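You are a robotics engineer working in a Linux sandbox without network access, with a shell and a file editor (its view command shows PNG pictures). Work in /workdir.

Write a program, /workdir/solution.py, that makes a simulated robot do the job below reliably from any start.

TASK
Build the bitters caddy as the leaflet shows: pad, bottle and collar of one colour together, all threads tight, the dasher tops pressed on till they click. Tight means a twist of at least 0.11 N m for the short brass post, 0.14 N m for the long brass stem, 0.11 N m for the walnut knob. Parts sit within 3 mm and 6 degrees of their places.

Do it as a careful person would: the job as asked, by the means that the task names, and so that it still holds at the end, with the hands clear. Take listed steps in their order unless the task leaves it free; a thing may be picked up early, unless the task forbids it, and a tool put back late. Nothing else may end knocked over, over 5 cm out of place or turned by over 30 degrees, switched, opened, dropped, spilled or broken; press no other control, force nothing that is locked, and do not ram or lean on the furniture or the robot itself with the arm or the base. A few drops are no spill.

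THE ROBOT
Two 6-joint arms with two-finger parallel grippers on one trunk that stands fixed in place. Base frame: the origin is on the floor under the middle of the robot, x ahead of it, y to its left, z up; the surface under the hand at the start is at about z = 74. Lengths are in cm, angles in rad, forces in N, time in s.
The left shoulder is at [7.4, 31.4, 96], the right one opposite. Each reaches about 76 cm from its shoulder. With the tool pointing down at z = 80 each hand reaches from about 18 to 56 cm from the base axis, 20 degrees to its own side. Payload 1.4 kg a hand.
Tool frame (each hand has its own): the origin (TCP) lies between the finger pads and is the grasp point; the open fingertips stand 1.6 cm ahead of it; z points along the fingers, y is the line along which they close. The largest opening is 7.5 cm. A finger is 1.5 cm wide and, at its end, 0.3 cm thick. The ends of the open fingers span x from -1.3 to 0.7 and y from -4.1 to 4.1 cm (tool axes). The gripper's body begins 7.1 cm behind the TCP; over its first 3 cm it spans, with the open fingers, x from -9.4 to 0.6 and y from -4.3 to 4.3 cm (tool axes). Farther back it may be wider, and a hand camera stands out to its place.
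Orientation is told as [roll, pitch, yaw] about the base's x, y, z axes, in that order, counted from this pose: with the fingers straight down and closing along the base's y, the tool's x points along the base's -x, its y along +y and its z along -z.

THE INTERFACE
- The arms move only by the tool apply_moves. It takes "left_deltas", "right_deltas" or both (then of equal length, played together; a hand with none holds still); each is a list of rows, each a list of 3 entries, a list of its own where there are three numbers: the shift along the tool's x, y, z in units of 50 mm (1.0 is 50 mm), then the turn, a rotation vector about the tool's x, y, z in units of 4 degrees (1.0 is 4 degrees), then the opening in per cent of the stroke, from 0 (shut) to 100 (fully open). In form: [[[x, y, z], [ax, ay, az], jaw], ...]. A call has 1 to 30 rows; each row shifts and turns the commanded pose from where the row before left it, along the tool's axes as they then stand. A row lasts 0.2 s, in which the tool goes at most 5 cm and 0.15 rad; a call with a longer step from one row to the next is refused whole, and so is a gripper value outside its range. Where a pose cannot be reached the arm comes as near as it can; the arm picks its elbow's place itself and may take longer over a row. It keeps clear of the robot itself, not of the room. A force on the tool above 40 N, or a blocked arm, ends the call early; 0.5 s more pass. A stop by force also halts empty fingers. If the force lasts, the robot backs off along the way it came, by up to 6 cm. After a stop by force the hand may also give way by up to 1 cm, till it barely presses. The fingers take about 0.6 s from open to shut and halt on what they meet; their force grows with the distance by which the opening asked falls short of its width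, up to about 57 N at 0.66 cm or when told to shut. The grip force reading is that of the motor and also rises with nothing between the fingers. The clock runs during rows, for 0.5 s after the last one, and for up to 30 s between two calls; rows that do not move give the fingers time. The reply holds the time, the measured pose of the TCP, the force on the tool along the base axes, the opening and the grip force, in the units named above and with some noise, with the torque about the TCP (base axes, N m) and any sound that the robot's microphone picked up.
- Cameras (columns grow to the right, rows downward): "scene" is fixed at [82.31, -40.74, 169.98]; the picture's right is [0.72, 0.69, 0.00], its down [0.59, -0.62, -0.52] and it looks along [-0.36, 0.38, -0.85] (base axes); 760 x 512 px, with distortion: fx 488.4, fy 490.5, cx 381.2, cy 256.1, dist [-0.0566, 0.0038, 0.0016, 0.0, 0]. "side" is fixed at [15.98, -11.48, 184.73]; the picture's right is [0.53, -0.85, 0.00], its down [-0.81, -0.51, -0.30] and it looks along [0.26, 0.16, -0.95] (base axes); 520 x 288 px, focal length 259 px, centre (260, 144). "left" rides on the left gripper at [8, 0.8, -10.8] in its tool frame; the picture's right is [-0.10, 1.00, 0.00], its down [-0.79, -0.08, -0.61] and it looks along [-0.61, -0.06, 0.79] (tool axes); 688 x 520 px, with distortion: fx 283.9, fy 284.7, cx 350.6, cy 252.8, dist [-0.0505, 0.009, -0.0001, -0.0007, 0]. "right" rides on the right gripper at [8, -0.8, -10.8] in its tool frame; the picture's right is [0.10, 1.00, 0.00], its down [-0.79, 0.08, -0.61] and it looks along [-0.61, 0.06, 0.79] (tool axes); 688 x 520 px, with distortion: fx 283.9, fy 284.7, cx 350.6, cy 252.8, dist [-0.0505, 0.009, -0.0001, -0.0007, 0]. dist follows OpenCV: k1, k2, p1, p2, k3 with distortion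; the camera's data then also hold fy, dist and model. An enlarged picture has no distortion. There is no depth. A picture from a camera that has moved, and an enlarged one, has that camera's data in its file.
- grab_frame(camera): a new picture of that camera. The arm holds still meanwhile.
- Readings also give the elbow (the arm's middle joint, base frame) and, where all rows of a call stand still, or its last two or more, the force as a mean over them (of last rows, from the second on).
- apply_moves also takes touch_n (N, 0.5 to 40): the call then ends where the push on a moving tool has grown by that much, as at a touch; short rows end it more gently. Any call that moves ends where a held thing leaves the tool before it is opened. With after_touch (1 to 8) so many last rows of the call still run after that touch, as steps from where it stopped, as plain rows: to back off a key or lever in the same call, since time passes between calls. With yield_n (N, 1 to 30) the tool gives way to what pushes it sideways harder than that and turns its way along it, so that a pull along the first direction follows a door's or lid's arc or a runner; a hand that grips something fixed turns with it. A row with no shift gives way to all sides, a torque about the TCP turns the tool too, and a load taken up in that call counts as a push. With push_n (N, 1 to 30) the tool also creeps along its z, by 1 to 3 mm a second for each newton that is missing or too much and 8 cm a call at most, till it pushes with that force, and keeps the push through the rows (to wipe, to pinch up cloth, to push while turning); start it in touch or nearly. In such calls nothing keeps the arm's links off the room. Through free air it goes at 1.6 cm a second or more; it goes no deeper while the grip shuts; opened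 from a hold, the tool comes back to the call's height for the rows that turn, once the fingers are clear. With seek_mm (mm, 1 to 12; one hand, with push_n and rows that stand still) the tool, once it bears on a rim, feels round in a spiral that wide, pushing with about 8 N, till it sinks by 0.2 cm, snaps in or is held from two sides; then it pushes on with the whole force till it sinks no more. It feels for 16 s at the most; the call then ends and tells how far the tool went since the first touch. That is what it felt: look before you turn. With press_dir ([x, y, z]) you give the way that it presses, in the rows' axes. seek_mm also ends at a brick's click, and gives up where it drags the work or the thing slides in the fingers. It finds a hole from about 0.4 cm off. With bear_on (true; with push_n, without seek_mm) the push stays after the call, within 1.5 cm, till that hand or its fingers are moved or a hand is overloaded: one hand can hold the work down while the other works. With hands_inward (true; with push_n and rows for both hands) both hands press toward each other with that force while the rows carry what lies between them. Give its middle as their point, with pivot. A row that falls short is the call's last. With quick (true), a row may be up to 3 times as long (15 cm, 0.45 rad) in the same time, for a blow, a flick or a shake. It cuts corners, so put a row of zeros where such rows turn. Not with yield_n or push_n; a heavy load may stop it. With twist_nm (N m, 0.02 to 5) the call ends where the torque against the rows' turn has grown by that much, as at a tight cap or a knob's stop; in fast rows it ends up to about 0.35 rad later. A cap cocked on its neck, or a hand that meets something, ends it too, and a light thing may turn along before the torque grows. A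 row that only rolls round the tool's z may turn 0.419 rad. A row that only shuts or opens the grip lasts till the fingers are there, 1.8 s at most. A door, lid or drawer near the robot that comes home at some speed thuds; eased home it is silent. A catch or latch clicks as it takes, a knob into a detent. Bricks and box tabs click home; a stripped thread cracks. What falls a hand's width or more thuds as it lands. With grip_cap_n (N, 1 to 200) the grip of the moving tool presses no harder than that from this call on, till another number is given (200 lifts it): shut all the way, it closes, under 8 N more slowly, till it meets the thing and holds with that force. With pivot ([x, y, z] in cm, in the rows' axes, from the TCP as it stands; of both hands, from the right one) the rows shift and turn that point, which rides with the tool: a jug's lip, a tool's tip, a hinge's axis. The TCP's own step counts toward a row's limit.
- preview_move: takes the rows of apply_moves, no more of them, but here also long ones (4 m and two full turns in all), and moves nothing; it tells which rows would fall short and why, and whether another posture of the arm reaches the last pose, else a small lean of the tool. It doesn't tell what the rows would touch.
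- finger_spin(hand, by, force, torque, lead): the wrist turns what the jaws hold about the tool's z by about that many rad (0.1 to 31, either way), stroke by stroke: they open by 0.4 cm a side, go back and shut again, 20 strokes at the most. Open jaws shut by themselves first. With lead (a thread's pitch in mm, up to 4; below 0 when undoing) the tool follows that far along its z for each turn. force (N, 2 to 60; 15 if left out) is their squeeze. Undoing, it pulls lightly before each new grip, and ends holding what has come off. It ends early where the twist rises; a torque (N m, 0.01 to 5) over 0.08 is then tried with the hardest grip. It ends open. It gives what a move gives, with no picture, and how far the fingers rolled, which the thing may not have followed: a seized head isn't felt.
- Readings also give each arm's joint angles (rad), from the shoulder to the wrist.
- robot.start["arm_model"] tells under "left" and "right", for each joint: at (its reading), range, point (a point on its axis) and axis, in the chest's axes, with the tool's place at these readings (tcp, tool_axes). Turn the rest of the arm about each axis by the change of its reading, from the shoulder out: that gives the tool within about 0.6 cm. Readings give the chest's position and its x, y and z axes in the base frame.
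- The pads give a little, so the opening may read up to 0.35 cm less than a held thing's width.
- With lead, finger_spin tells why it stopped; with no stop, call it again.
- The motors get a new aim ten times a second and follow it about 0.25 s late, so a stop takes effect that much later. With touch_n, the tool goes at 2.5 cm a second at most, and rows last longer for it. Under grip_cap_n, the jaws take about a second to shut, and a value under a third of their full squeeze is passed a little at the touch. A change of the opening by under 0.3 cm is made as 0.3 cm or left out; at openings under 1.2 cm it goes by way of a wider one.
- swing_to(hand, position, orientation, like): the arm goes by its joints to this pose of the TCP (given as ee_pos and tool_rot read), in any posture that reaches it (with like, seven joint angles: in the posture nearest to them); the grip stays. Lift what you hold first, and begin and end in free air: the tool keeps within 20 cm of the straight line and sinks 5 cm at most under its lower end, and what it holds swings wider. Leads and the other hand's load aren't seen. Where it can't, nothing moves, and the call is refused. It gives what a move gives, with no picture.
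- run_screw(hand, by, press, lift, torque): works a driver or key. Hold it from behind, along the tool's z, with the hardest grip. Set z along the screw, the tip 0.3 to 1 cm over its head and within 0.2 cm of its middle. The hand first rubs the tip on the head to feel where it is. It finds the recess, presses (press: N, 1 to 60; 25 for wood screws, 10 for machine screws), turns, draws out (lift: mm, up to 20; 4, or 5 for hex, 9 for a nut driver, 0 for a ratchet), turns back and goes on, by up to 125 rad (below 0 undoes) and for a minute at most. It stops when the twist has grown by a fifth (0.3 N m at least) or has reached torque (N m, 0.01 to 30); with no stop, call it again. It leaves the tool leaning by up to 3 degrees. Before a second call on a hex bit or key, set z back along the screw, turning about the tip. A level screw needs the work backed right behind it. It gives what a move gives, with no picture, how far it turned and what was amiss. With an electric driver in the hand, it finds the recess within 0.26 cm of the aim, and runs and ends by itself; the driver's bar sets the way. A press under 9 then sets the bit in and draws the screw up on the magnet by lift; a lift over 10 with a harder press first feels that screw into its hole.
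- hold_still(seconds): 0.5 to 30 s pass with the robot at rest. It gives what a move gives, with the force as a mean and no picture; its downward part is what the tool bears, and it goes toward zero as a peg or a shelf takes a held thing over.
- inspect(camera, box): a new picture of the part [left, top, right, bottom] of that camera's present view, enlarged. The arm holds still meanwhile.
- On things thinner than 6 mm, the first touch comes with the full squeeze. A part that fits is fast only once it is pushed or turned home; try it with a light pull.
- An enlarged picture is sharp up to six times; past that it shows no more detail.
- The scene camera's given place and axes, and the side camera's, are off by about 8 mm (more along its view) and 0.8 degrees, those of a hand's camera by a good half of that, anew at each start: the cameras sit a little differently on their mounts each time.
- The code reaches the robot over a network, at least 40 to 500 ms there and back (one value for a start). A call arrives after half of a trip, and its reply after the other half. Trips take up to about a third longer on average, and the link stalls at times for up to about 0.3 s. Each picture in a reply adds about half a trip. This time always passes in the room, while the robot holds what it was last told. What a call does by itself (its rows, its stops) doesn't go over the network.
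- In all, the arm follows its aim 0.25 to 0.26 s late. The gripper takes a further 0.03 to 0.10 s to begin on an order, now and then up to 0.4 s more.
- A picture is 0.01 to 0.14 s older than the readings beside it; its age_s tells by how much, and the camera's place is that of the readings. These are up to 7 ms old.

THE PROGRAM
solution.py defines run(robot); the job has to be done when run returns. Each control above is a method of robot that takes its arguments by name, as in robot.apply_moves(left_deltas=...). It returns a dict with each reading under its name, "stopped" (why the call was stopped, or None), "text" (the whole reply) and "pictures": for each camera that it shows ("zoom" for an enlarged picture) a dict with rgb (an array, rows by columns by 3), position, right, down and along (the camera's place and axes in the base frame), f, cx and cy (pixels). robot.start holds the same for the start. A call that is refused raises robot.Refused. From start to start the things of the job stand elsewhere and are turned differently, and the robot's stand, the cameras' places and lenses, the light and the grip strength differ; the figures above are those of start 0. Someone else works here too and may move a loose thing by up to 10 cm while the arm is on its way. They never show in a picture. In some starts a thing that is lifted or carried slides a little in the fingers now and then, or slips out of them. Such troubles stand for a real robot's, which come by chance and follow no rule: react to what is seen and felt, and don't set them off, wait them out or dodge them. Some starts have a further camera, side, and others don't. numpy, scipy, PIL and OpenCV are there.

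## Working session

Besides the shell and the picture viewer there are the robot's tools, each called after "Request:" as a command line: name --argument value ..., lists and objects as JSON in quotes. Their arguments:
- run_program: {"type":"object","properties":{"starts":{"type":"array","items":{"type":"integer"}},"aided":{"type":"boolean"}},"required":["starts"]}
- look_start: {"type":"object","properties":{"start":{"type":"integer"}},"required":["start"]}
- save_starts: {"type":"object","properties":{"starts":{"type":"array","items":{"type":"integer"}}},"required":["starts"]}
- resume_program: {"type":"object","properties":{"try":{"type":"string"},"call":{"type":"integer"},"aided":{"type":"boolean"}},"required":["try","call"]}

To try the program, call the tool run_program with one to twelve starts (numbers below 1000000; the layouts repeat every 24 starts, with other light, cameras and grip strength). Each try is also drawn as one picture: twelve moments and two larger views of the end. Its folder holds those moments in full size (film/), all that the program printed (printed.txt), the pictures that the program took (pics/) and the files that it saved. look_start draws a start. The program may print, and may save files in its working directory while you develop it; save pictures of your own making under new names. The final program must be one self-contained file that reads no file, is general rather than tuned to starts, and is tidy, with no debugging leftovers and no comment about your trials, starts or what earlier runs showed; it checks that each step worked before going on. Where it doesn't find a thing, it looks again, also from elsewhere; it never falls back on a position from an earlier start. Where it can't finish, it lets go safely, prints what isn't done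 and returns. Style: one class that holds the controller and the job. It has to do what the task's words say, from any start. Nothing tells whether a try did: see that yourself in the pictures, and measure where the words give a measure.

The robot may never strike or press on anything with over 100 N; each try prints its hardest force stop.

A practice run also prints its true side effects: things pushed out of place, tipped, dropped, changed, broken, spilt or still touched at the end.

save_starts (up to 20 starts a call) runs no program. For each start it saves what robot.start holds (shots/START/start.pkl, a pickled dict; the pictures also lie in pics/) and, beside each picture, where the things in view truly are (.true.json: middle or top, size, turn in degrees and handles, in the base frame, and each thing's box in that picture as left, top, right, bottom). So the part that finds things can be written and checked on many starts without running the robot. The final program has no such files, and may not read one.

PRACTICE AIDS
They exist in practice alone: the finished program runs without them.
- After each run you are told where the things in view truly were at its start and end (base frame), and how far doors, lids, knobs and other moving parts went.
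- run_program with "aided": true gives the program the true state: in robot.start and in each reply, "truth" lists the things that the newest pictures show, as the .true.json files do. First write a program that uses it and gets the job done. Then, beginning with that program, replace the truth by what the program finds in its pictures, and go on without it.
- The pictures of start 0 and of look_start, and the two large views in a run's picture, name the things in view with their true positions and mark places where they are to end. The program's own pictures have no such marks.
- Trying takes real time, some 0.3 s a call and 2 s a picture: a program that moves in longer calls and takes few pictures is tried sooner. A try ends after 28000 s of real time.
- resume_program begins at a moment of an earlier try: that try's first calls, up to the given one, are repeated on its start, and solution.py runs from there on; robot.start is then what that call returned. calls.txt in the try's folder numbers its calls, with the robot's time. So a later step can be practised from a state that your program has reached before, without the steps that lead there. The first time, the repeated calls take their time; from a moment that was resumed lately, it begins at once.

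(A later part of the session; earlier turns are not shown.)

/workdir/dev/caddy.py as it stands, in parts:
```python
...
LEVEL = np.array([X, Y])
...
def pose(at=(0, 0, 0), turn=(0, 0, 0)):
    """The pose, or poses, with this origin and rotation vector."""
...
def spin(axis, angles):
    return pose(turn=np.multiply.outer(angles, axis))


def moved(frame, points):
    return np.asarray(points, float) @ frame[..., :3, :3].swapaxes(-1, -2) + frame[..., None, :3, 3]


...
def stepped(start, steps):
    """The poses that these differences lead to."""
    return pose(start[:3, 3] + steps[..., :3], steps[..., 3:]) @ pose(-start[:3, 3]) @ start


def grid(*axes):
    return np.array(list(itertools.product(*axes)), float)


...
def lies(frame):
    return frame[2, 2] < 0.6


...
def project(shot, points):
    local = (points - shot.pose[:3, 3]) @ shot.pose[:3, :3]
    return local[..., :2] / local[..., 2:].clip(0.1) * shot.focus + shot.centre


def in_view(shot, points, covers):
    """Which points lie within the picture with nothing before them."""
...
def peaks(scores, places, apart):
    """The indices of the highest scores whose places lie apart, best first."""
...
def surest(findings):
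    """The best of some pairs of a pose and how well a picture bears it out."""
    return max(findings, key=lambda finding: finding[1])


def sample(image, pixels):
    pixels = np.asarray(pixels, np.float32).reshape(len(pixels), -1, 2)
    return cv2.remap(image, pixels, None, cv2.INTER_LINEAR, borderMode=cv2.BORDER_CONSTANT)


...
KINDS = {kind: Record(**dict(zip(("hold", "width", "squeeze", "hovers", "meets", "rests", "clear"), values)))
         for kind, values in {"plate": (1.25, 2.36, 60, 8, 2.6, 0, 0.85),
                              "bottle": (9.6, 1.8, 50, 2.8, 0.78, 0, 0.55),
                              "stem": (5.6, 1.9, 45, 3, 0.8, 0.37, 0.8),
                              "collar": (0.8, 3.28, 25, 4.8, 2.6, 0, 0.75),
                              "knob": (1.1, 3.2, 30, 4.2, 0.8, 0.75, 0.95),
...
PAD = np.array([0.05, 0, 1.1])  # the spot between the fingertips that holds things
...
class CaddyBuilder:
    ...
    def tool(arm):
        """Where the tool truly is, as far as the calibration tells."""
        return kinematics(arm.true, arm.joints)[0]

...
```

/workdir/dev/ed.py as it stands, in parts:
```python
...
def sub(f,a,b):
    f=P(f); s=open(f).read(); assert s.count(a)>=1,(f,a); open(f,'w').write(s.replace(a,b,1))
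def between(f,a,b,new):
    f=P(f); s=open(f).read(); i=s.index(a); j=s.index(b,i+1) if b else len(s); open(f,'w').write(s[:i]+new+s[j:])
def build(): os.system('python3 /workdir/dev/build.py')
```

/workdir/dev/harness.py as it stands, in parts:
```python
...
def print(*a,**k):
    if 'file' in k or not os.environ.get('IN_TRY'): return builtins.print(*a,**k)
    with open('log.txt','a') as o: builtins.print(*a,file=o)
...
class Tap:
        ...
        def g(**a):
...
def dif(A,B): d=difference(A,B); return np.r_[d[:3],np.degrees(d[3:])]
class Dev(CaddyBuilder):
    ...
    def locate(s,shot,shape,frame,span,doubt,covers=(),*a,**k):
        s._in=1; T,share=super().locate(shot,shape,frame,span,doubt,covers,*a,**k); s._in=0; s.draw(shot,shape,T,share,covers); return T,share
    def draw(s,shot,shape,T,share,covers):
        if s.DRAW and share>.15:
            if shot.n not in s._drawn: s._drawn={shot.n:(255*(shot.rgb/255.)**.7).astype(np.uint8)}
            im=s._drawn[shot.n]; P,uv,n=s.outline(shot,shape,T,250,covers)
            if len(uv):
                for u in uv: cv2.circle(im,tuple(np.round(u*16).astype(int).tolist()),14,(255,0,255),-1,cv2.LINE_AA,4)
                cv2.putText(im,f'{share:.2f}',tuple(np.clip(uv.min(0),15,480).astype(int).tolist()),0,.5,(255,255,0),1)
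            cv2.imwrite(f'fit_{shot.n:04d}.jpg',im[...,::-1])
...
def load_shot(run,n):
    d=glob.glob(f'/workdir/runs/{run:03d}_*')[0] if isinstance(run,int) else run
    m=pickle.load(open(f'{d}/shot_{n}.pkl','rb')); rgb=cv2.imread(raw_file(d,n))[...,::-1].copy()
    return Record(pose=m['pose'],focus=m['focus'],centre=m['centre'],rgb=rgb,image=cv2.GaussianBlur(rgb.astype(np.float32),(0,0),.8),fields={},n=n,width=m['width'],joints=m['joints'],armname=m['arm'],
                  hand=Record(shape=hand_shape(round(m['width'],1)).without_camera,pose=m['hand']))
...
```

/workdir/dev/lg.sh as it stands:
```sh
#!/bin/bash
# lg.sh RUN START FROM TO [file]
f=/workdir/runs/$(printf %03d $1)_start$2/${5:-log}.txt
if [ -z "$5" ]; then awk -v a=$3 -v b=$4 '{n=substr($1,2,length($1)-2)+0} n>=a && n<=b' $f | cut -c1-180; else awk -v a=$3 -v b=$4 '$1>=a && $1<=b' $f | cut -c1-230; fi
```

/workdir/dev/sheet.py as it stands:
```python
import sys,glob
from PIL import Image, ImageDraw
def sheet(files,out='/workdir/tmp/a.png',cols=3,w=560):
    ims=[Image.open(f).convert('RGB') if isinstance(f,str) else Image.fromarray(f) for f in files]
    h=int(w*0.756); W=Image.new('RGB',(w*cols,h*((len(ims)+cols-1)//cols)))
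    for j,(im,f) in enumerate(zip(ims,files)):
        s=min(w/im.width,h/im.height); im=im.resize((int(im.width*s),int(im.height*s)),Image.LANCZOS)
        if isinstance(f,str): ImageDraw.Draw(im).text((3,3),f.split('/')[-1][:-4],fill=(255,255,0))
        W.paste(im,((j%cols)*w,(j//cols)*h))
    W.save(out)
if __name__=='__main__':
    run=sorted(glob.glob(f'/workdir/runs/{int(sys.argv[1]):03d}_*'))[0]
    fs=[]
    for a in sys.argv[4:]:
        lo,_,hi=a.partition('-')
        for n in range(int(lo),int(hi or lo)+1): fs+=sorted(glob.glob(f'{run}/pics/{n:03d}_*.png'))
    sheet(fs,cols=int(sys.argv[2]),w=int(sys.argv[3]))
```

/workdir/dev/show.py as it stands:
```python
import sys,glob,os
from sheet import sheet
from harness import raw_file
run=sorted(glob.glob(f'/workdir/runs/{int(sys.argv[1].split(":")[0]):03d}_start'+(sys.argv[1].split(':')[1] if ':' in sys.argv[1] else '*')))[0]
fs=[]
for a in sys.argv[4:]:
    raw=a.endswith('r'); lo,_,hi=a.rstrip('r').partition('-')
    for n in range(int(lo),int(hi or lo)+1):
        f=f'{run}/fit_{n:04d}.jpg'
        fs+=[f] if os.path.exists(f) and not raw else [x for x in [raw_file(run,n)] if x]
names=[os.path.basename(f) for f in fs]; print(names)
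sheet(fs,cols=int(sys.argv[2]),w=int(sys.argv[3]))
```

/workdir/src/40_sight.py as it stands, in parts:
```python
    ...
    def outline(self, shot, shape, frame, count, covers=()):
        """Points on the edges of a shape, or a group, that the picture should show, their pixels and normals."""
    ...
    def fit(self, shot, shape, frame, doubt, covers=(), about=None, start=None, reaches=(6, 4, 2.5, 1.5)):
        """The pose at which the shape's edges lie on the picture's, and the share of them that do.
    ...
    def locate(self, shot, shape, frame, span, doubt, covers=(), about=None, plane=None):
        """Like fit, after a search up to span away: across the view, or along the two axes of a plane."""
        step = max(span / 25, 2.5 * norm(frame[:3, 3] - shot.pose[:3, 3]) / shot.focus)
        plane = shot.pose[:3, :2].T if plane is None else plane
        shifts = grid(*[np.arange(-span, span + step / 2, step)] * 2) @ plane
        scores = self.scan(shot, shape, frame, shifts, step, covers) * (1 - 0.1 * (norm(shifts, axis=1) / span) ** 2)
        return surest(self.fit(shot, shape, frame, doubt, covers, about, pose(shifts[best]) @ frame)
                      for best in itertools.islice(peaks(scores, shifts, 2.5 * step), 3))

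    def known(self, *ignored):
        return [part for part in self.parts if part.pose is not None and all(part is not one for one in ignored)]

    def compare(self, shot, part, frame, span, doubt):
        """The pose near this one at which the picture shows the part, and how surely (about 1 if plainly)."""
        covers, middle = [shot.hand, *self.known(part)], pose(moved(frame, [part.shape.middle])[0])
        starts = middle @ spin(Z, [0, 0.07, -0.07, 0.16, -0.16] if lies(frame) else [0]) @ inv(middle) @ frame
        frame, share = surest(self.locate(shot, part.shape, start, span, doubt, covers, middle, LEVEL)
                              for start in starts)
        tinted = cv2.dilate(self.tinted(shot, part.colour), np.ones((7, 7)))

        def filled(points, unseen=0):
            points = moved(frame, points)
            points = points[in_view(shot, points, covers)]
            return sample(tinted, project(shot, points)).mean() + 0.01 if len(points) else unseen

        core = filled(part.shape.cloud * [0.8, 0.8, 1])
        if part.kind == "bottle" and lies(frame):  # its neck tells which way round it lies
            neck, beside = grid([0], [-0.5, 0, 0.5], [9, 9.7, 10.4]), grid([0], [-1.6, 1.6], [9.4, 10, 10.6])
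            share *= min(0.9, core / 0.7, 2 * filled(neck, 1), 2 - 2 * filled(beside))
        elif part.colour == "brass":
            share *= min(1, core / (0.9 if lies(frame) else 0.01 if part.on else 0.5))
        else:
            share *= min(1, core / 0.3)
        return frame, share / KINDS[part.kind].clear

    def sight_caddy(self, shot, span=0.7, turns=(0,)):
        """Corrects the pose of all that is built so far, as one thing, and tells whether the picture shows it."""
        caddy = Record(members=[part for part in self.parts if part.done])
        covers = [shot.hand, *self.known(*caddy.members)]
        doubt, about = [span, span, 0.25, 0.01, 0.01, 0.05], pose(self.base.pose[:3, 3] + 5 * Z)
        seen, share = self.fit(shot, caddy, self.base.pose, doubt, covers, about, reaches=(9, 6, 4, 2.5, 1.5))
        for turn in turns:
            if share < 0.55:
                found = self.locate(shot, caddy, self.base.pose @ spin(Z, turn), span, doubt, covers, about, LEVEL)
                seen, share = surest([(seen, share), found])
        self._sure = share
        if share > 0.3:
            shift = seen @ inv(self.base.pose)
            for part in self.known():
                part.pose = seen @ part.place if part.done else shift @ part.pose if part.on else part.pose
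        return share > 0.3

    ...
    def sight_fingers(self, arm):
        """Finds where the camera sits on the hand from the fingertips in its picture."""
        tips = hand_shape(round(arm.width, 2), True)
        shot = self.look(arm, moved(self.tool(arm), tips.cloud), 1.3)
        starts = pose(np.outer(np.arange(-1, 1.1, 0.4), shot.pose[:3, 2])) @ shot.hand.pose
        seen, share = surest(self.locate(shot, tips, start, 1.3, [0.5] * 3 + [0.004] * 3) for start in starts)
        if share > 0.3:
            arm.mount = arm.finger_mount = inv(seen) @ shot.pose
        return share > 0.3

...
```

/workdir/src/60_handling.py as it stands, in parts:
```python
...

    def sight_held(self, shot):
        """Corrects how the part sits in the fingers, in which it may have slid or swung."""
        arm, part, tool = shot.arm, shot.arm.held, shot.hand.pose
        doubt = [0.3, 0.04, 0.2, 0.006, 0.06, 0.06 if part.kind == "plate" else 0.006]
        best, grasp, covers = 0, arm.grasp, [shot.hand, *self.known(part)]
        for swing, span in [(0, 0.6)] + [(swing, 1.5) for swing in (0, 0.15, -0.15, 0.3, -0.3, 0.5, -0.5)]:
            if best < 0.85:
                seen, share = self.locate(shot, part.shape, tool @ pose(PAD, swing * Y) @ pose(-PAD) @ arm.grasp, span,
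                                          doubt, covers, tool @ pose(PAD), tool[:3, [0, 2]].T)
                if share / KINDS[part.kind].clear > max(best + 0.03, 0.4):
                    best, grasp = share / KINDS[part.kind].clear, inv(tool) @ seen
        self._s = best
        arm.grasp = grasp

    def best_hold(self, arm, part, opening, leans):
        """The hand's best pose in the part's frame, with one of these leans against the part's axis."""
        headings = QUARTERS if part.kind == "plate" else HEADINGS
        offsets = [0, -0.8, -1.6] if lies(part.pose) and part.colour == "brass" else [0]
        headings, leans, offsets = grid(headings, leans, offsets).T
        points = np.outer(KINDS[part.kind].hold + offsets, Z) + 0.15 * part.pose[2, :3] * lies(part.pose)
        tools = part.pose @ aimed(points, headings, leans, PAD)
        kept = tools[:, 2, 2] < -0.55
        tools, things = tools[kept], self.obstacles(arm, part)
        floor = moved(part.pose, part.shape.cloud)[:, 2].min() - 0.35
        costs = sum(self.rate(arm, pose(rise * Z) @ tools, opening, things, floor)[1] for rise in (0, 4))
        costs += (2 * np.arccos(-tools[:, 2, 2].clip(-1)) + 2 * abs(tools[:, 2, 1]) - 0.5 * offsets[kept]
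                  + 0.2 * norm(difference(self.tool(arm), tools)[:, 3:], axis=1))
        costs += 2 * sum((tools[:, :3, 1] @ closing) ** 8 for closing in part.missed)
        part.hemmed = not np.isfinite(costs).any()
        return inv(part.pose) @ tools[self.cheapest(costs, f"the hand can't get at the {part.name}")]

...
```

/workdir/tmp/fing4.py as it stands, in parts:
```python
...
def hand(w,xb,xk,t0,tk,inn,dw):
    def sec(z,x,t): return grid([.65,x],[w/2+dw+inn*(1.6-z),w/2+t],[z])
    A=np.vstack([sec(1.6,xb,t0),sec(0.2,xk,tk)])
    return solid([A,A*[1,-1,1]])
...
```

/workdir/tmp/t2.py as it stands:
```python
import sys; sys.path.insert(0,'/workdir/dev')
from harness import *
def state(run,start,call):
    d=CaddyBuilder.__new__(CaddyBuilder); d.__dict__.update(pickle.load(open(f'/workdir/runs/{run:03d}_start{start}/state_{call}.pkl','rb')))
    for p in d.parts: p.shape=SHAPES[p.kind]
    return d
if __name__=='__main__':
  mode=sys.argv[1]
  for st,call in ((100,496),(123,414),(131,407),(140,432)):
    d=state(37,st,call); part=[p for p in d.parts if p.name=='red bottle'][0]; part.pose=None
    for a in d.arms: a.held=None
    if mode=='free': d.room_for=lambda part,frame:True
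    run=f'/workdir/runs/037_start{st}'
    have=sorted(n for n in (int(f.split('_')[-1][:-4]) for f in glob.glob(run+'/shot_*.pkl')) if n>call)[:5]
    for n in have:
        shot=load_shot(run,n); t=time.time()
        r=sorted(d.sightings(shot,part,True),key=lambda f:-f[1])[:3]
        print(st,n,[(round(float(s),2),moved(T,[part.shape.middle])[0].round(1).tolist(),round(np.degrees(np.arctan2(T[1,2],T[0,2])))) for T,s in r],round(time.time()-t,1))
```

```bash
cd /workdir/dev; python3 show.py 39:100 3 620 727 730 736 740 750 753; cd ..; dev/lg.sh 39 100 730 750 trace
```

```text
['fit_0727.jpg', 'fit_0730.jpg', 'fit_0736.jpg', 'fit_0740.jpg', 'fit_0750.jpg', '815_zoom.png']
731 apply r 3 t 1833.3 [31.97, -21.05, 78.27] [-0.098, -0.712, 1.667] w 2.98 0.0 F [1.0, -0.7, 3.3] [0.03, 0.06, 0.05]
732 apply r 7 t 1835.6 [31.92, -21.18, 75.68] [-0.091, -0.712, 1.66] w 2.98 0.1 F [-0.7, 1.4, 0.2] [0.06, -0.02, -0.02]
733 apply r 14 t 1839.3 [32.11, -21.27, 75.78] [-0.094, -0.708, 1.665] w 2.98 0.1 F [-1.1, 1.1, -0.4] [-0.01, 0.01, 0.01]
734 apply r 2 t 1841.0 [32.12, -21.27, 75.78] [-0.094, -0.71, 1.665] w 1.78 43.6 F [-0.88, 0.49, 0.13] [-0.01, -0.03, -0.01]
735 apply r 12 t 1844.3 [32.1, -21.29, 80.29] [-0.091, -0.705, 1.658] w 1.78 43.6 F [0.5, 0.2, -4.3] [0.04, -0.08, 0.01]
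737 apply r 29 t 1853.8 [27.35, -34.58, 82.93] [-0.007, 0.456, -0.235] w 1.78 43.6 F [-4.5, 1.5, 0.7] [0.1, 0.01, 0.07]
738 apply r 14 t 1857.5 [27.25, -34.64, 82.89] [-0.011, 0.457, -0.234] w 1.78 43.5 F [-0.8, 1.0, -0.7] [0.0, -0.01, -0.03]
739 apply r 14 t 1861.2 [26.94, -34.54, 83.13] [-0.009, 0.469, -0.234] w 1.78 43.3 F [-0.3, -1.3, -1.2] [-0.03, -0.01, 0.03]
741 apply r 9 t 1865.3 [26.76, -34.47, 80.09] [-0.009, 0.48, -0.232] w 1.78 44.2 F [1.2, -0.8, 0.3] [-0.01, 0.05, 0.02]
742 apply r 12 t 1868.6 [26.79, -34.56, 80.03] [-0.007, 0.482, -0.23] w 1.78 43.5 F [4.5, -0.1, -3.0] [-0.06, 0.08, -0.02]
743 apply r 8 t 1871.1 [26.81, -34.53, 79.99] [-0.009, 0.483, -0.229] w 1.78 43.4 F [-0.2, -0.6, -0.2] [0.06, -0.02, 0.03]
744 apply r 2 t 1872.6 [26.8, -34.56, 79.99] [-0.007, 0.483, -0.23] w 2.98 0.1 F [-0.07, 0.07, -0.53] [-0.02, -0.08, 0.01]
745 apply r 7 t 1875.0 [26.61, -34.49, 84.26] [-0.007, 0.498, -0.23] w 2.98 0.1 F [2.4, -0.7, -2.7] [-0.04, -0.06, -0.02]
746 apply r 2 t 1876.5 [26.64, -34.48, 84.3] [-0.007, 0.496, -0.229] w 3.48 0.0 F [-0.8, -0.17, -1.82] [-0.04, -0.05, -0.03]
747 swing r 0 t 1877.9 [26.63, -34.48, 84.26] [-0.007, 0.498, -0.229] w 3.48 0.0 F [-0.5, 0.1, 0.1] [0.0, -0.03, 0.0]
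748 apply r 8 t 1880.4 [26.09, -34.29, 85.46] [-0.011, -0.061, -0.232] w 3.48 0.0 F [2.6, -1.1, 0.1] [0.02, 0.06, 0.07]
749 apply r 14 t 1884.1 [26.09, -34.32, 85.42] [-0.014, -0.058, -0.234] w 3.48 0.1 F [-0.2, -1.6, 0.0] [0.02, 0.01, 0.07]
```

View /workdir/tmp/a.png

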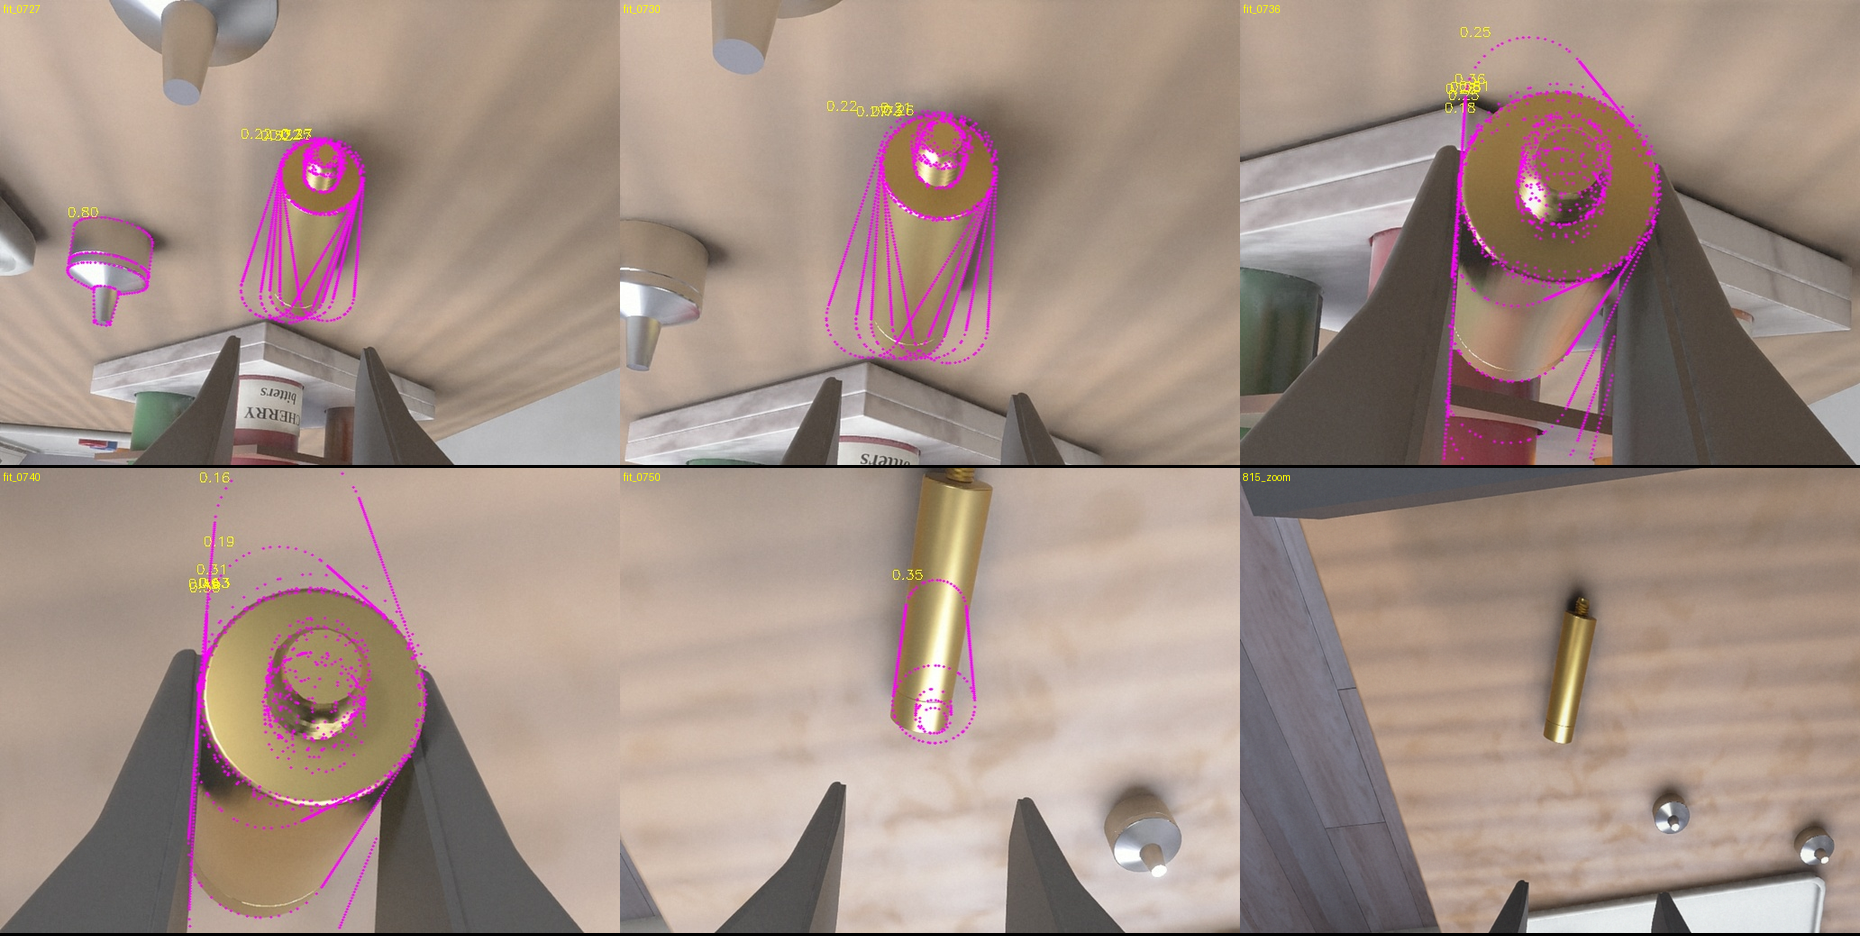

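```bash
cd /workdir; cat > tmp/t7.py <<'EOF'
import sys; sys.path.insert(0,'/workdir/tmp')
from t2 import *
import re
# every look at a held stem: competing swings, their share and their matched length
for run,st in ((39,100),(39,107),(39,102),(39,111),(38,100),(38,102)):
    R=f'/workdir/runs/{run:03d}_start{st}'
    cur=None
    states=sorted(int(f.split('_')[-1][:-4]) for f in glob.glob(R+'/state_*.pkl'))
    for l in open(R+'/log.txt'):
        if ' install ' in l: cur=l.split('install ')[1].strip()
        m=re.match(r'\[(\d+)\]\s+held (\S+) \[(.*?)\] grasp \[(.*?)\]',l)
        if not m or cur!='brass stem': continue
        n=int(m[1]); dd=np.array(m[3].split(),float); g=np.array(m[4].split(),float)
        if norm(dd[3:])<5: continue
        d=state(run,st,max(s for s in states if s<n)); part=[p for p in d.parts if p.kind=='stem'][0]
        G=pose(g[:3],np.radians(g[3:])); G0=stepped(G,-np.r_[dd[:3],np.radians(dd[3:])])
        shot=load_shot(R,n); tool=shot.hand.pose; covers=[shot.hand,*d.known(part)]
        doubt=[0.3,0.04,0.2,0.006,0.06,0.006]; out=[]
        for swing,span in [(0,.6)]+[(s,1.5) for s in (0,.15,-.15,.3,-.3,.5,-.5)]:
            seen,share=d.locate(shot,part.shape,tool@pose(PAD,swing*Y)@pose(-PAD)@G0,span,doubt,covers,tool@pose(PAD),tool[:3,[0,2]].T)
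            P,uv,_=d.outline(shot,part.shape,seen,500,covers)
            area=ConvexHull(uv).volume if len(uv)>5 else 0
            out.append((round(dif(G0,inv(tool)@seen)[4]),round(float(share),2),len(uv),round(area**.5)))
        print(run,st,n,'took',dd[4],out)
EOF
python3 tmp/t7.py
```

```text
39 100 736 took 17.03 [(0, 0.58, 458, 234), (0, 0.58, 458, 234), (9, 0.31, 419, 203), (-8, 0.27, 388, 260), (16, 0.59, 495, 191), (-12, 0.25, 430, 269), (27, 0.24, 498, 213), (-23, 0.24, 348, 265)]
39 100 791 took 17.14 [(0, 0.52, 500, 233), (0, 0.52, 500, 233), (9, 0.31, 395, 202), (-8, 0.35, 375, 258), (17, 0.61, 492, 190), (-16, 0.38, 404, 256), (28, 0.16, 498, 215), (-26, 0.41, 321, 246)]
39 100 845 took 16.38 [(0, 0.54, 500, 233), (0, 0.54, 500, 233), (9, 0.26, 390, 208), (-9, 0.24, 389, 266), (17, 0.54, 379, 192), (-13, 0.28, 420, 270), (28, 0.18, 490, 219), (-26, 0.15, 278, 225)]
39 100 915 took 17.76 [(0, 0.58, 466, 235), (0, 0.58, 466, 235), (10, 0.38, 421, 208), (-4, 0.39, 463, 246), (18, 0.67, 499, 190), (-15, 0.38, 423, 266), (28, 0.2, 496, 214), (-19, 0.33, 395, 266)]
39 100 966 took 18.37 [(0, 0.54, 500, 234), (0, 0.53, 500, 234), (9, 0.31, 398, 204), (-9, 0.27, 382, 262), (17, 0.64, 500, 193), (-12, 0.27, 424, 269), (27, 0.17, 500, 216), (-22, 0.26, 351, 261)]
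39 100 1024 took 17.86 [(0, 0.53, 464, 235), (0, 0.53, 463, 235), (10, 0.32, 411, 208), (-8, 0.29, 372, 260), (17, 0.6, 499, 192), (-12, 0.27, 432, 267), (28, 0.16, 499, 218), (-26, 0.42, 322, 260)]
39 100 1084 took 18.8 [(0, 0.58, 500, 234), (0, 0.58, 500, 234), (9, 0.32, 389, 209), (-8, 0.3, 389, 261), (18, 0.65, 500, 191), (-14, 0.28, 424, 269), (28, 0.16, 497, 226), (-26, 0.19, 330, 269)]
39 100 1146 took 18.41 [(0, 0.57, 466, 235), (0, 0.56, 466, 235), (10, 0.35, 437, 206), (-6, 0.28, 380, 254), (16, 0.48, 498, 192), (-14, 0.37, 425, 265), (28, 0.18, 500, 217), (-27, 0.38, 324, 259)]
39 107 675 took 15.79 [(-1, 0.59, 467, 229), (-1, 0.58, 467, 229), (9, 0.31, 496, 196), (-4, 0.42, 465, 240), (18, 0.68, 497, 178), (-15, 0.39, 423, 256), (27, 0.27, 496, 193), (-26, 0.36, 333, 256)]
39 107 731 took 15.47 [(0, 0.57, 465, 230), (0, 0.57, 465, 229), (10, 0.36, 497, 194), (-8, 0.4, 460, 249), (16, 0.58, 497, 178), (-18, 0.37, 404, 256), (26, 0.28, 496, 194), (-27, 0.36, 321, 258)]
39 107 782 took 15.32 [(0, 0.51, 471, 229), (0, 0.5, 471, 229), (8, 0.37, 488, 177), (-9, 0.17, 430, 262), (17, 0.34, 500, 188), (-13, 0.19, 398, 265), (29, 0.16, 407, 223), (-25, 0.14, 312, 272)]
39 107 841 took 15.23 [(-1, 0.58, 466, 229), (-1, 0.58, 466, 229), (10, 0.36, 496, 194), (-8, 0.4, 460, 248), (15, 0.54, 496, 179), (-16, 0.38, 411, 257), (26, 0.31, 494, 190), (-27, 0.36, 318, 259)]
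39 107 844 took -15.12 [(0, 0.7, 497, 200), (0, 0.7, 496, 200), (7, 0.44, 495, 201), (-11, 0.31, 487, 240), (17, 0.2, 499, 240), (-15, 0.58, 454, 257), (28, 0.16, 451, 267), (-20, 0.38, 422, 262)]
39 102 701 took 14.08 [(0, 0.56, 484, 232), (0, 0.57, 484, 232), (10, 0.37, 500, 205), (-8, 0.37, 449, 257), (14, 0.7, 500, 185), (-19, 0.27, 397, 260), (28, 0.25, 435, 225), (-29, 0.32, 309, 261)]
39 102 756 took 13.76 [(0, 0.66, 481, 232), (0, 0.66, 482, 232), (10, 0.39, 495, 194), (-8, 0.4, 462, 249), (13, 0.75, 497, 184), (-19, 0.34, 395, 260), (29, 0.23, 496, 211), (-30, 0.39, 303, 260)]
39 111 753 took 11.76 [(0, 0.55, 500, 232), (0, 0.55, 500, 232), (10, 0.46, 500, 202), (-4, 0.37, 464, 243), (14, 0.44, 493, 190), (-17, 0.31, 409, 259), (27, 0.23, 498, 215), (-27, 0.31, 311, 259)]
38 100 746 took 14.3 [(0, 0.6, 493, 229), (0, 0.6, 493, 229), (9, 0.34, 389, 204), (-8, 0.31, 387, 254), (19, 0.61, 499, 185), (-14, 0.27, 422, 263), (29, 0.12, 374, 253), (-22, 0.22, 353, 258)]
38 100 808 took 16.68 [(0, 0.56, 497, 234), (0, 0.57, 497, 234), (9, 0.37, 393, 209), (-8, 0.3, 391, 260), (18, 0.63, 498, 191), (-13, 0.26, 428, 269), (28, 0.17, 499, 219), (-26, 0.2, 325, 268)]
38 102 794 took 13.76 [(0, 0.62, 481, 233), (0, 0.62, 480, 233), (9, 0.31, 387, 205), (-8, 0.3, 443, 260), (14, 0.71, 500, 190), (-12, 0.26, 419, 266), (29, 0.2, 492, 220), (-23, 0.25, 345, 259)]
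38 102 898 took 15.35 [(0, 0.55, 488, 234), (0, 0.55, 487, 234), (9, 0.23, 500, 217), (-6, 0.32, 438, 251), (14, 0.56, 500, 184), (-13, 0.22, 411, 267), (27, 0.16, 500, 208), (-26, 0.25, 333, 258)]
```

```bash
cd /workdir; cat > tmp/t8.py <<'EOF'
import sys; sys.path.insert(0,'/workdir/tmp')
from t2 import *
import re
for R in sorted(glob.glob('/workdir/runs/03[0-9]_*')):
    run,st=int(os.path.basename(R)[:3]),int(R.split('start')[-1])
    if not os.path.exists(R+'/log.txt'): continue
    cur=None
    states=sorted(int(f.split('_')[-1][:-4]) for f in glob.glob(R+'/state_*.pkl'))
    for l in open(R+'/log.txt'):
        if ' install ' in l: cur=l.split('install ')[1].strip()
        m=re.match(r'\[(\d+)\]\s+held (\S+) \[(.*?)\] grasp \[(.*?)\]',l)
        if not m or not cur: continue
        n=int(m[1]); dd=np.array(m[3].split(),float); g=np.array(m[4].split(),float)
        if norm(dd[3:])<4 and float(m[2])>.6: continue
        if cur=='brass stem' and run>=38 and 11<abs(dd[4])<19: continue
        try: d=state(run,st,max(s for s in states if s<n)); part=[p for p in d.parts if p.name==cur][0]
        except Exception as e: print(run,st,n,cur,'no state',l.strip()[:90]); continue
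        G=pose(g[:3],np.radians(g[3:])); G0=stepped(G,-np.r_[dd[:3],np.radians(dd[3:])])
        shot=load_shot(R,n); tool=shot.hand.pose; covers=[shot.hand]
        doubt=[0.3,0.04,0.2,0.006,0.06,0.006]; out=[]
        for swing,span in [(0,.6)]+[(s,1.5) for s in (0,.15,-.15,.3,-.3,.5,-.5)]:
            seen,share=d.locate(shot,part.shape,tool@pose(PAD,swing*Y)@pose(-PAD)@G0,span,doubt,covers,tool@pose(PAD),tool[:3,[0,2]].T)
            out.append((round(dif(G0,inv(tool)@seen)[4]),round(float(share/KINDS[part.kind].clear),2)))
        print(run,st,n,cur,'took',m[2],dd[[0,2,4]],out)
EOF
python3 tmp/t8.py 2>&1 | cut -c1-220; cat tmp/t6.py
```

```text
30 100 774 dasher took 0.97 [ 0.05 -0.    4.54] [(5, 0.97), (5, 0.97), (5, 0.97), (-11, 0.49), (15, 0.61), (-25, 0.49), (27, 0.38), (-28, 0.6)]
30 96 582 red collar took 0.57 [ 0.09 -0.17  2.79] [(2, 0.45), (5, 0.33), (6, 0.4), (-13, 0.32), (11, 0.38), (-21, 0.36), (32, 0.24), (-28, 0.39)]
30 96 721 dasher took 0.48 [-0.02 -0.85 -8.22] [(0, 0.4), (1, 0.42), (13, 0.35), (-8, 0.53), (18, 0.42), (-18, 0.51), (26, 0.32), (-22, 0.4)]
30 96 725 dasher took 0.94 [-0.13  0.65  6.54] [(6, 0.85), (-5, 0.55), (7, 0.95), (-12, 0.62), (16, 0.73), (-22, 0.46), (26, 0.26), (-28, 0.47)]
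30 96 765 dasher took 0.51 [ 0.44 -0.85  4.62] [(0, 0.48), (0, 0.27), (8, 0.45), (-12, 0.31), (12, 0.42), (-22, 0.35), (24, 0.34), (-29, 0.44)]
30 96 769 dasher took 0.97 [-0.48  0.81 -4.51] [(2, 0.57), (-5, 0.97), (6, 0.69), (-5, 0.96), (18, 0.36), (-19, 0.3), (33, 0.3), (-32, 0.61)]
33 146 759 knob took 0.76 [-0.01  0.15  5.03] [(5, 0.76), (5, 0.76), (6, 0.76), (-13, 0.62), (7, 0.76), (-14, 0.64), (10, 0.73), (-30, 0.49)]
36 171 124 brass post took 0.67 [-0.    0.98  9.67] [(0, 0.62), (0, 0.63), (10, 0.65), (-5, 0.51), (17, 0.4), (-16, 0.27), (28, 0.26), (-29, 0.24)]
38 102 1582 knob took 0.91 [0.21 0.05 4.46] [(4, 0.91), (4, 0.91), (6, 0.93), (-4, 0.87), (8, 0.91), (-13, 0.65), (24, 0.63), (-29, 0.49)]
38 113 521 orange bottle took 0.69 [-0.43 -1.07 -7.56] [(0, 0.61), (2, 0.61), (9, 0.54), (-7, 0.68), (19, 0.56), (-16, 0.54), (30, 0.48), (-27, 0.55)]
38 113 540 orange bottle took 0.68 [-0.15 -0.77 -5.35] [(-1, 0.56), (1, 0.61), (9, 0.59), (-5, 0.7), (17, 0.59), (-17, 0.57), (29, 0.46), (-29, 0.58)]
38 113 1268 knob took 0.92 [-0.03 -0.14 -4.99] [(-5, 0.92), (-5, 0.92), (4, 0.87), (-6, 0.91), (5, 0.87), (-8, 0.85), (27, 0.47), (-29, 0.72)]
38 123 1266 knob took 0.85 [-0.04 -0.19 -4.83] [(-5, 0.85), (-5, 0.85), (3, 0.89), (-6, 0.84), (5, 0.89), (-8, 0.82), (28, 0.47), (-30, 0.79)]
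38 131 528 orange bottle took 0.76 [-0.04 -1.29 -8.83] [(2, 0.6), (0, 0.57), (9, 0.45), (-8, 0.74), (20, 0.44), (-16, 0.57), (30, 0.38), (-29, 0.48)]
38 140 433 red bottle took 0.75 [-0.21 -1.21 -6.83] [(1, 0.53), (1, 0.5), (8, 0.55), (-7, 0.7), (15, 0.4), (-12, 0.49), (28, 0.28), (-30, 0.45)]
38 140 529 orange bottle took 0.71 [-0.49 -0.99 -6.87] [(1, 0.62), (1, 0.65), (9, 0.57), (-7, 0.7), (19, 0.38), (-15, 0.5), (29, 0.28), (-25, 0.48)]
39 102 448 red bottle took 0.56 [-0.23 -1.38 -9.05] [(-2, 0.5), (-2, 0.51), (8, 0.47), (-9, 0.47), (15, 0.37), (-15, 0.37), (28, 0.37), (-26, 0.39)]
39 102 451 red bottle took 0.74 [-0.12  0.72  4.26] [(1, 0.68), (4, 0.73), (9, 0.58), (-8, 0.54), (19, 0.64), (-17, 0.56), (27, 0.55), (-29, 0.54)]
39 102 1441 knob took 0.98 [0.08 0.04 4.19] [(4, 0.98), (4, 0.98), (5, 0.97), (-7, 0.84), (6, 0.97), (-7, 0.82), (8, 0.97), (-21, 0.51)]
39 104 487 orange bottle took 0.66 [-0.44 -0.67 -5.21] [(-2, 0.52), (-1, 0.56), (10, 0.55), (-5, 0.7), (18, 0.49), (-14, 0.48), (29, 0.35), (-30, 0.46)]
39 107 482 orange bottle took 0.61 [-0.24 -1.51 -9.53] [(2, 0.53), (2, 0.57), (9, 0.51), (-9, 0.59), (17, 0.46), (-14, 0.35), (29, 0.23), (-28, 0.39)]
39 107 485 orange bottle took 0.59 [ 0.12 -0.03 -0.29] [(0, 0.6), (0, 0.59), (6, 0.54), (-5, 0.52), (17, 0.59), (-15, 0.55), (30, 0.36), (-27, 0.52)]
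39 111 160 brass post took 0.6 [-0.   -0.23 -0.61] [(0, 0.34), (0, 0.46), (10, 0.48), (-8, 0.2), (17, 0.33), (-17, 0.21), (29, 0.27), (-28, 0.19)]
39 140 454 red bottle took 0.68 [-0.32 -0.92 -6.23] [(-1, 0.55), (-1, 0.56), (8, 0.66), (-7, 0.68), (16, 0.48), (-14, 0.43), (29, 0.34), (-28, 0.51)]
import sys,re; sys.path.insert(0,'/workdir/tmp')
from t2 import *
run='/workdir/runs/039_start104'
ns=sorted(int(f.split('_')[-1][:-4]) for f in glob.glob(run+'/shot_*.pkl'))
calls=sorted(int(f.split('_')[-1][:-4]) for f in glob.glob(run+'/state_*.pkl'))
d=state(39,104,1309); part=[p for p in d.parts if p.kind=='dasher' and not p.done][0]
tiles=[]
for n in [n for n in ns if 1299<=n<=1322]:
    shot=load_shot(run,n)
    if shot.focus>1200: continue
    c=list(d.likely_places(shot,part,True))
    mids=[moved(T,[part.shape.middle])[0] for T in c]
    rank=[i for i,m in enumerate(mids) if norm(m[:2]-[27.3,46.8])<2.5]
    print(n,'rank',rank,[(round(float(s),2),moved(T,[part.shape.middle])[0][:2].round().tolist()) for T,s in d.sightings(shot,part,True)])
    for i in rank[:1]:
        T,s=d.compare(shot,part,c[i],1.3,[1,1,.3,.008,.008,.1]); print('   true',round(s,2),vec(T).round(1))
        im=shot.rgb.copy(); P,uv,_=d.outline(shot,part.shape,T,120)
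        cc=project(shot,moved(T,[part.shape.middle]))[0]; k=5; M=np.array([[k,0,200-cc[0]*k],[0,k,200-cc[1]*k]]); t=cv2.warpAffine(im,M,(400,400),flags=cv2.INTER_CUBIC)
        for u in uv: cv2.circle(t,tuple(((u-cc)*k+200).astype(int).tolist()),1,(255,0,255),-1)
        tiles.append(t)
cv2.imwrite('/workdir/tmp/a.png',np.hstack(tiles)[...,::-1])
```

```bash
cd /workdir; cp -r src tmp/src_before_fixB; cat > tmp/e.py <<'EOF'
import sys; sys.path.insert(0,'/workdir/dev')
from ed import *
sub('40_sight.py','''        """Like fit, after a search up to span away: across the view, or along the two axes of a plane."""''',
 '''        """Fits from the three likeliest places up to span away: across the view, or along the axes of a plane."""''')
sub('40_sight.py','''        return surest(self.fit(shot, shape, frame, doubt, covers, about, pose(shifts[best]) @ frame)
                      for best in itertools.islice(peaks(scores, shifts, 2.5 * step), 3))
''','''        return [self.fit(shot, shape, frame, doubt, covers, about, pose(shifts[best]) @ frame)
                for best in itertools.islice(peaks(scores, shifts, 2.5 * step), 3)]
''')
between('40_sight.py','    def compare(','    def sight_caddy(','''    def compare(self, shot, part, frame, span, doubt):
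        """The pose near this one at which the picture shows the part, and how surely (about 1 if plainly)."""
        def filled(seen, points, unseen=0):
            points = moved(seen, points)
            points = points[in_view(shot, points, covers)]
            return sample(tinted, project(shot, points)).mean() + 0.01 if len(points) else unseen

        def coloured(seen):
            core = filled(seen, part.shape.cloud * [0.8, 0.8, 1])
            if part.kind == "bottle" and lies(seen):  # its neck tells which way round it lies
                neck, beside = grid([0], [-0.5, 0, 0.5], [9, 9.7, 10.4]), grid([0], [-1.6, 1.6], [9.4, 10, 10.6])
                return min(0.9, core / 0.7, 2 * filled(seen, neck, 1), 2 - 2 * filled(seen, beside))
            return min(1, core / (0.3 if part.colour != "brass" else 0.9 if lies(seen) else 0.01 if part.on else 0.5))

        tinted = cv2.dilate(self.tinted(shot, part.colour), np.ones((7, 7)))
        covers, middle = [shot.hand, *self.known(part)], pose(moved(frame, [part.shape.middle])[0])
        starts = middle @ spin(Z, [0, 0.07, -0.07, 0.16, -0.16] if lies(frame) else [0]) @ inv(middle) @ frame
        return surest((seen, share * coloured(seen) / KINDS[part.kind].clear) for start in starts
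                      for seen, share in self.locate(shot, part.shape, start, span, doubt, covers, middle, LEVEL))

''')
sub('40_sight.py','surest([(seen, share), found])','surest([(seen, share), *found])')
sub('40_sight.py','''        seen, share = surest(self.locate(shot, tips, start, 1.3, [0.5] * 3 + [0.004] * 3) for start in starts)
''','''        seen, share = surest(surest(self.locate(shot, tips, start, 1.3, [0.5] * 3 + [0.004] * 3)) for start in starts)
''')
between('60_handling.py','    def sight_held(','    def best_hold(','''    def sight_held(self, shot):
        """Corrects how the part sits in the fingers, in which it may have slid or swung."""
        def area(frame):  # a pose that is seen end on has few edges to speak against it, and counts for less
            return np.sqrt(np.linalg.det(np.cov(project(shot, moved(frame, part.shape.cloud)).T)))

        arm, part, tool = shot.arm, shot.arm.held, shot.hand.pose
        doubt = [0.3, 0.04, 0.2, 0.006, 0.06, 0.06 if part.kind == "plate" else 0.006]
        best, expected, covers = 0.37, tool @ arm.grasp, [shot.hand, *self.known(part)]
        for swing, span in [(0, 0.6)] + [(swing, 1.5) for swing in (0, 0.15, -0.15, 0.3, -0.3, 0.5, -0.5)]:
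            if best < 0.85:
                start = tool @ pose(PAD, swing * Y) @ inv(tool @ pose(PAD)) @ expected
                seen, share = surest(self.locate(shot, part.shape, start, span, doubt, covers, tool @ pose(PAD),
                                                 tool[:3, [0, 2]].T))
                sure = share / KINDS[part.kind].clear * min(1, area(seen) / area(expected) + 0.05) ** 2
                if sure > best + 0.03:
                    best, arm.grasp = sure, inv(tool) @ seen
        self._s = best

''')
sub('/workdir/dev/harness.py',"s._in=1; T,share=super().locate(shot,shape,frame,span,doubt,covers,*a,**k); s._in=0; s.draw(shot,shape,T,share,covers); return T,share",
 "s._in=1; r=super().locate(shot,shape,frame,span,doubt,covers,*a,**k); s._in=0; s.draw(shot,shape,*surest(r),covers); return r")
build()
EOF
python3 tmp/e.py; cat > tmp/t8.py <<'EOF'
import sys; sys.path.insert(0,'/workdir/tmp')
from t2 import *
import re
for R in sorted(glob.glob('/workdir/runs/03[0-9]_*')):
    run,st=int(os.path.basename(R)[:3]),int(R.split('start')[-1])
    if not os.path.exists(R+'/log.txt'): continue
    cur=None
    states=sorted(int(f.split('_')[-1][:-4]) for f in glob.glob(R+'/state_*.pkl'))
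    for l in open(R+'/log.txt'):
        if ' install ' in l: cur=l.split('install ')[1].strip()
        m=re.match(r'\[(\d+)\]\s+held (\S+) \[(.*?)\] grasp \[(.*?)\]',l)
        if not m or not cur: continue
        n=int(m[1]); dd=np.array(m[3].split(),float); g=np.array(m[4].split(),float)
        if norm(dd[3:])<4 and float(m[2])>.6: continue
        d=state(run,st,max(s for s in states if s<n)); part=[p for p in d.parts if p.name==cur and not p.done][0]
        for p in d.parts: 
            if not p.done: p.pose=None
        G=pose(g[:3],np.radians(g[3:])); G0=stepped(G,-np.r_[dd[:3],np.radians(dd[3:])])
        shot=load_shot(R,n); shot.arm=Record(held=part,grasp=G0); d.sight_held(shot)
        print(run,st,n,cur,'took',m[2],dd[[0,2,4]],'now',round(d._s,2),dif(G0,shot.arm.grasp)[[0,2,4]].round(2))
EOF
python3 tmp/t8.py 2>&1 | cut -c1-220
```

```text
30 100 774 dasher took 0.97 [ 0.05 -0.    4.54] now 0.97 [0.02 0.04 4.56]
30 96 582 red collar took 0.57 [ 0.09 -0.17  2.79] now 0.57 [ 0.06 -0.23  2.57]
30 96 721 dasher took 0.48 [-0.02 -0.85 -8.22] now 0.53 [ 0.01 -0.84 -8.09]
30 96 725 dasher took 0.94 [-0.13  0.65  6.54] now 0.9 [-0.13  0.69  6.54]
30 96 765 dasher took 0.51 [ 0.44 -0.85  4.62] now 0.48 [-0.04 -0.17 -0.48]
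30 96 769 dasher took 0.97 [-0.48  0.81 -4.51] now 0.81 [-0.49  0.78 -4.52]
33 146 759 knob took 0.76 [-0.01  0.15  5.03] now 0.76 [-0.02  0.1   5.07]
36 171 124 brass post took 0.67 [-0.    0.98  9.67] now 0.62 [-0.18  0.13 -0.35]
38 100 746 brass stem took 0.83 [ 0.99  1.5  14.3 ] now 0.75 [-0.13  0.05 -0.01]
38 100 808 brass stem took 0.79 [ 1.43  1.35 16.68] now 0.71 [-0.13 -0.09 -0.09]
38 102 794 brass stem took 0.87 [ 1.12  1.24 13.76] now 0.77 [-0.1   0.03 -0.23]
38 102 898 brass stem took 0.84 [ 1.3   1.46 15.35] now 0.68 [-0.04 -0.17 -0.31]
38 102 1582 knob took 0.91 [0.21 0.05 4.46] now 0.91 [0.19 0.09 4.32]
38 113 521 orange bottle took 0.69 [-0.43 -1.07 -7.56] now 0.69 [-0.44 -1.02 -7.45]
38 113 540 orange bottle took 0.68 [-0.15 -0.77 -5.35] now 0.7 [-0.11 -0.74 -5.35]
38 113 1268 knob took 0.92 [-0.03 -0.14 -4.99] now 0.92 [-0.04 -0.14 -5.11]
38 123 637 brass stem took 0.87 [ 1.33  1.32 16.96] now 0.83 [ 0.03 -0.22  0.53]
38 123 1266 knob took 0.85 [-0.04 -0.19 -4.83] now 0.85 [-0.02 -0.21 -4.88]
38 131 528 orange bottle took 0.76 [-0.04 -1.29 -8.83] now 0.74 [-0.05 -1.1  -8.02]
38 140 433 red bottle took 0.75 [-0.21 -1.21 -6.83] now 0.7 [-0.26 -1.21 -6.75]
38 140 529 orange bottle took 0.71 [-0.49 -0.99 -6.87] now 0.7 [-0.38 -1.23 -7.26]
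39 100 736 brass stem took 0.76 [ 1.38  1.51 17.03] now 0.72 [-0.05 -0.02 -0.13]
39 100 791 brass stem took 0.8 [ 1.37  1.52 17.14] now 0.65 [-0.11 -0.01 -0.16]
39 100 845 brass stem took 0.73 [ 1.33  1.5  16.38] now 0.67 [-0.08  0.   -0.07]
39 100 915 brass stem took 0.85 [ 1.5   1.71 17.76] now 0.72 [-0.01  0.03 -0.14]
39 100 966 brass stem took 0.78 [ 1.57  1.45 18.37] now 0.67 [-0.04 -0.03  0.01]
39 100 1024 brass stem took 0.83 [ 1.42  1.86 17.86] now 0.66 [-0.08  0.03 -0.22]
39 100 1084 brass stem took 0.77 [ 1.51  1.71 18.8 ] now 0.73 [-0.03 -0.03 -0.05]
39 100 1146 brass stem took 0.85 [ 1.73  1.49 18.41] now 0.71 [ 0.    0.01 -0.16]
39 102 448 red bottle took 0.56 [-0.23 -1.38 -9.05] now 0.51 [-0.34 -0.32 -2.26]
39 102 451 red bottle took 0.74 [-0.12  0.72  4.26] now 0.68 [-0.17  0.11  0.61]
39 102 701 brass stem took 0.89 [ 0.99  1.64 14.08] now 0.7 [-0.1   0.17 -0.  ]
39 102 756 brass stem took 0.95 [ 1.    1.55 13.76] now 0.82 [-0.09  0.06 -0.1 ]
39 102 1441 knob took 0.98 [0.08 0.04 4.19] now 0.98 [0.11 0.04 4.21]
39 104 487 orange bottle took 0.66 [-0.44 -0.67 -5.21] now 0.74 [-0.42 -0.63 -5.05]
39 107 482 orange bottle took 0.61 [-0.24 -1.51 -9.53] now 0.59 [-0.23 -1.45 -9.5 ]
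39 107 485 orange bottle took 0.59 [ 0.12 -0.03 -0.29] now 0.62 [ 0.13  0.04 -0.26]
39 107 675 brass stem took 0.86 [ 1.14  1.82 15.79] now 0.73 [-0.2   0.26 -0.53]
39 107 731 brass stem took 0.89 [ 1.24  1.6  15.47] now 0.71 [-0.23  0.22 -0.45]
39 107 782 brass stem took 0.77 [ 1.31  1.34 15.32] now 0.63 [-0.09  0.04 -0.06]
39 107 841 brass stem took 0.91 [ 1.18  1.63 15.23] now 0.73 [-0.27  0.33 -0.54]
39 107 844 brass stem took 0.74 [ -1.31  -1.37 -15.12] now 0.87 [-0.19  0.26 -0.08]
39 111 160 brass post took 0.6 [-0.   -0.23 -0.61] now 0.46 [ 0.21 -0.54 -0.15]
39 111 753 brass stem took 0.91 [ 0.76  1.42 11.76] now 0.69 [-0.03  0.08 -0.15]
39 140 454 red bottle took 0.68 [-0.32 -0.92 -6.23] now 0.68 [-0.29 -0.96 -6.54]
```

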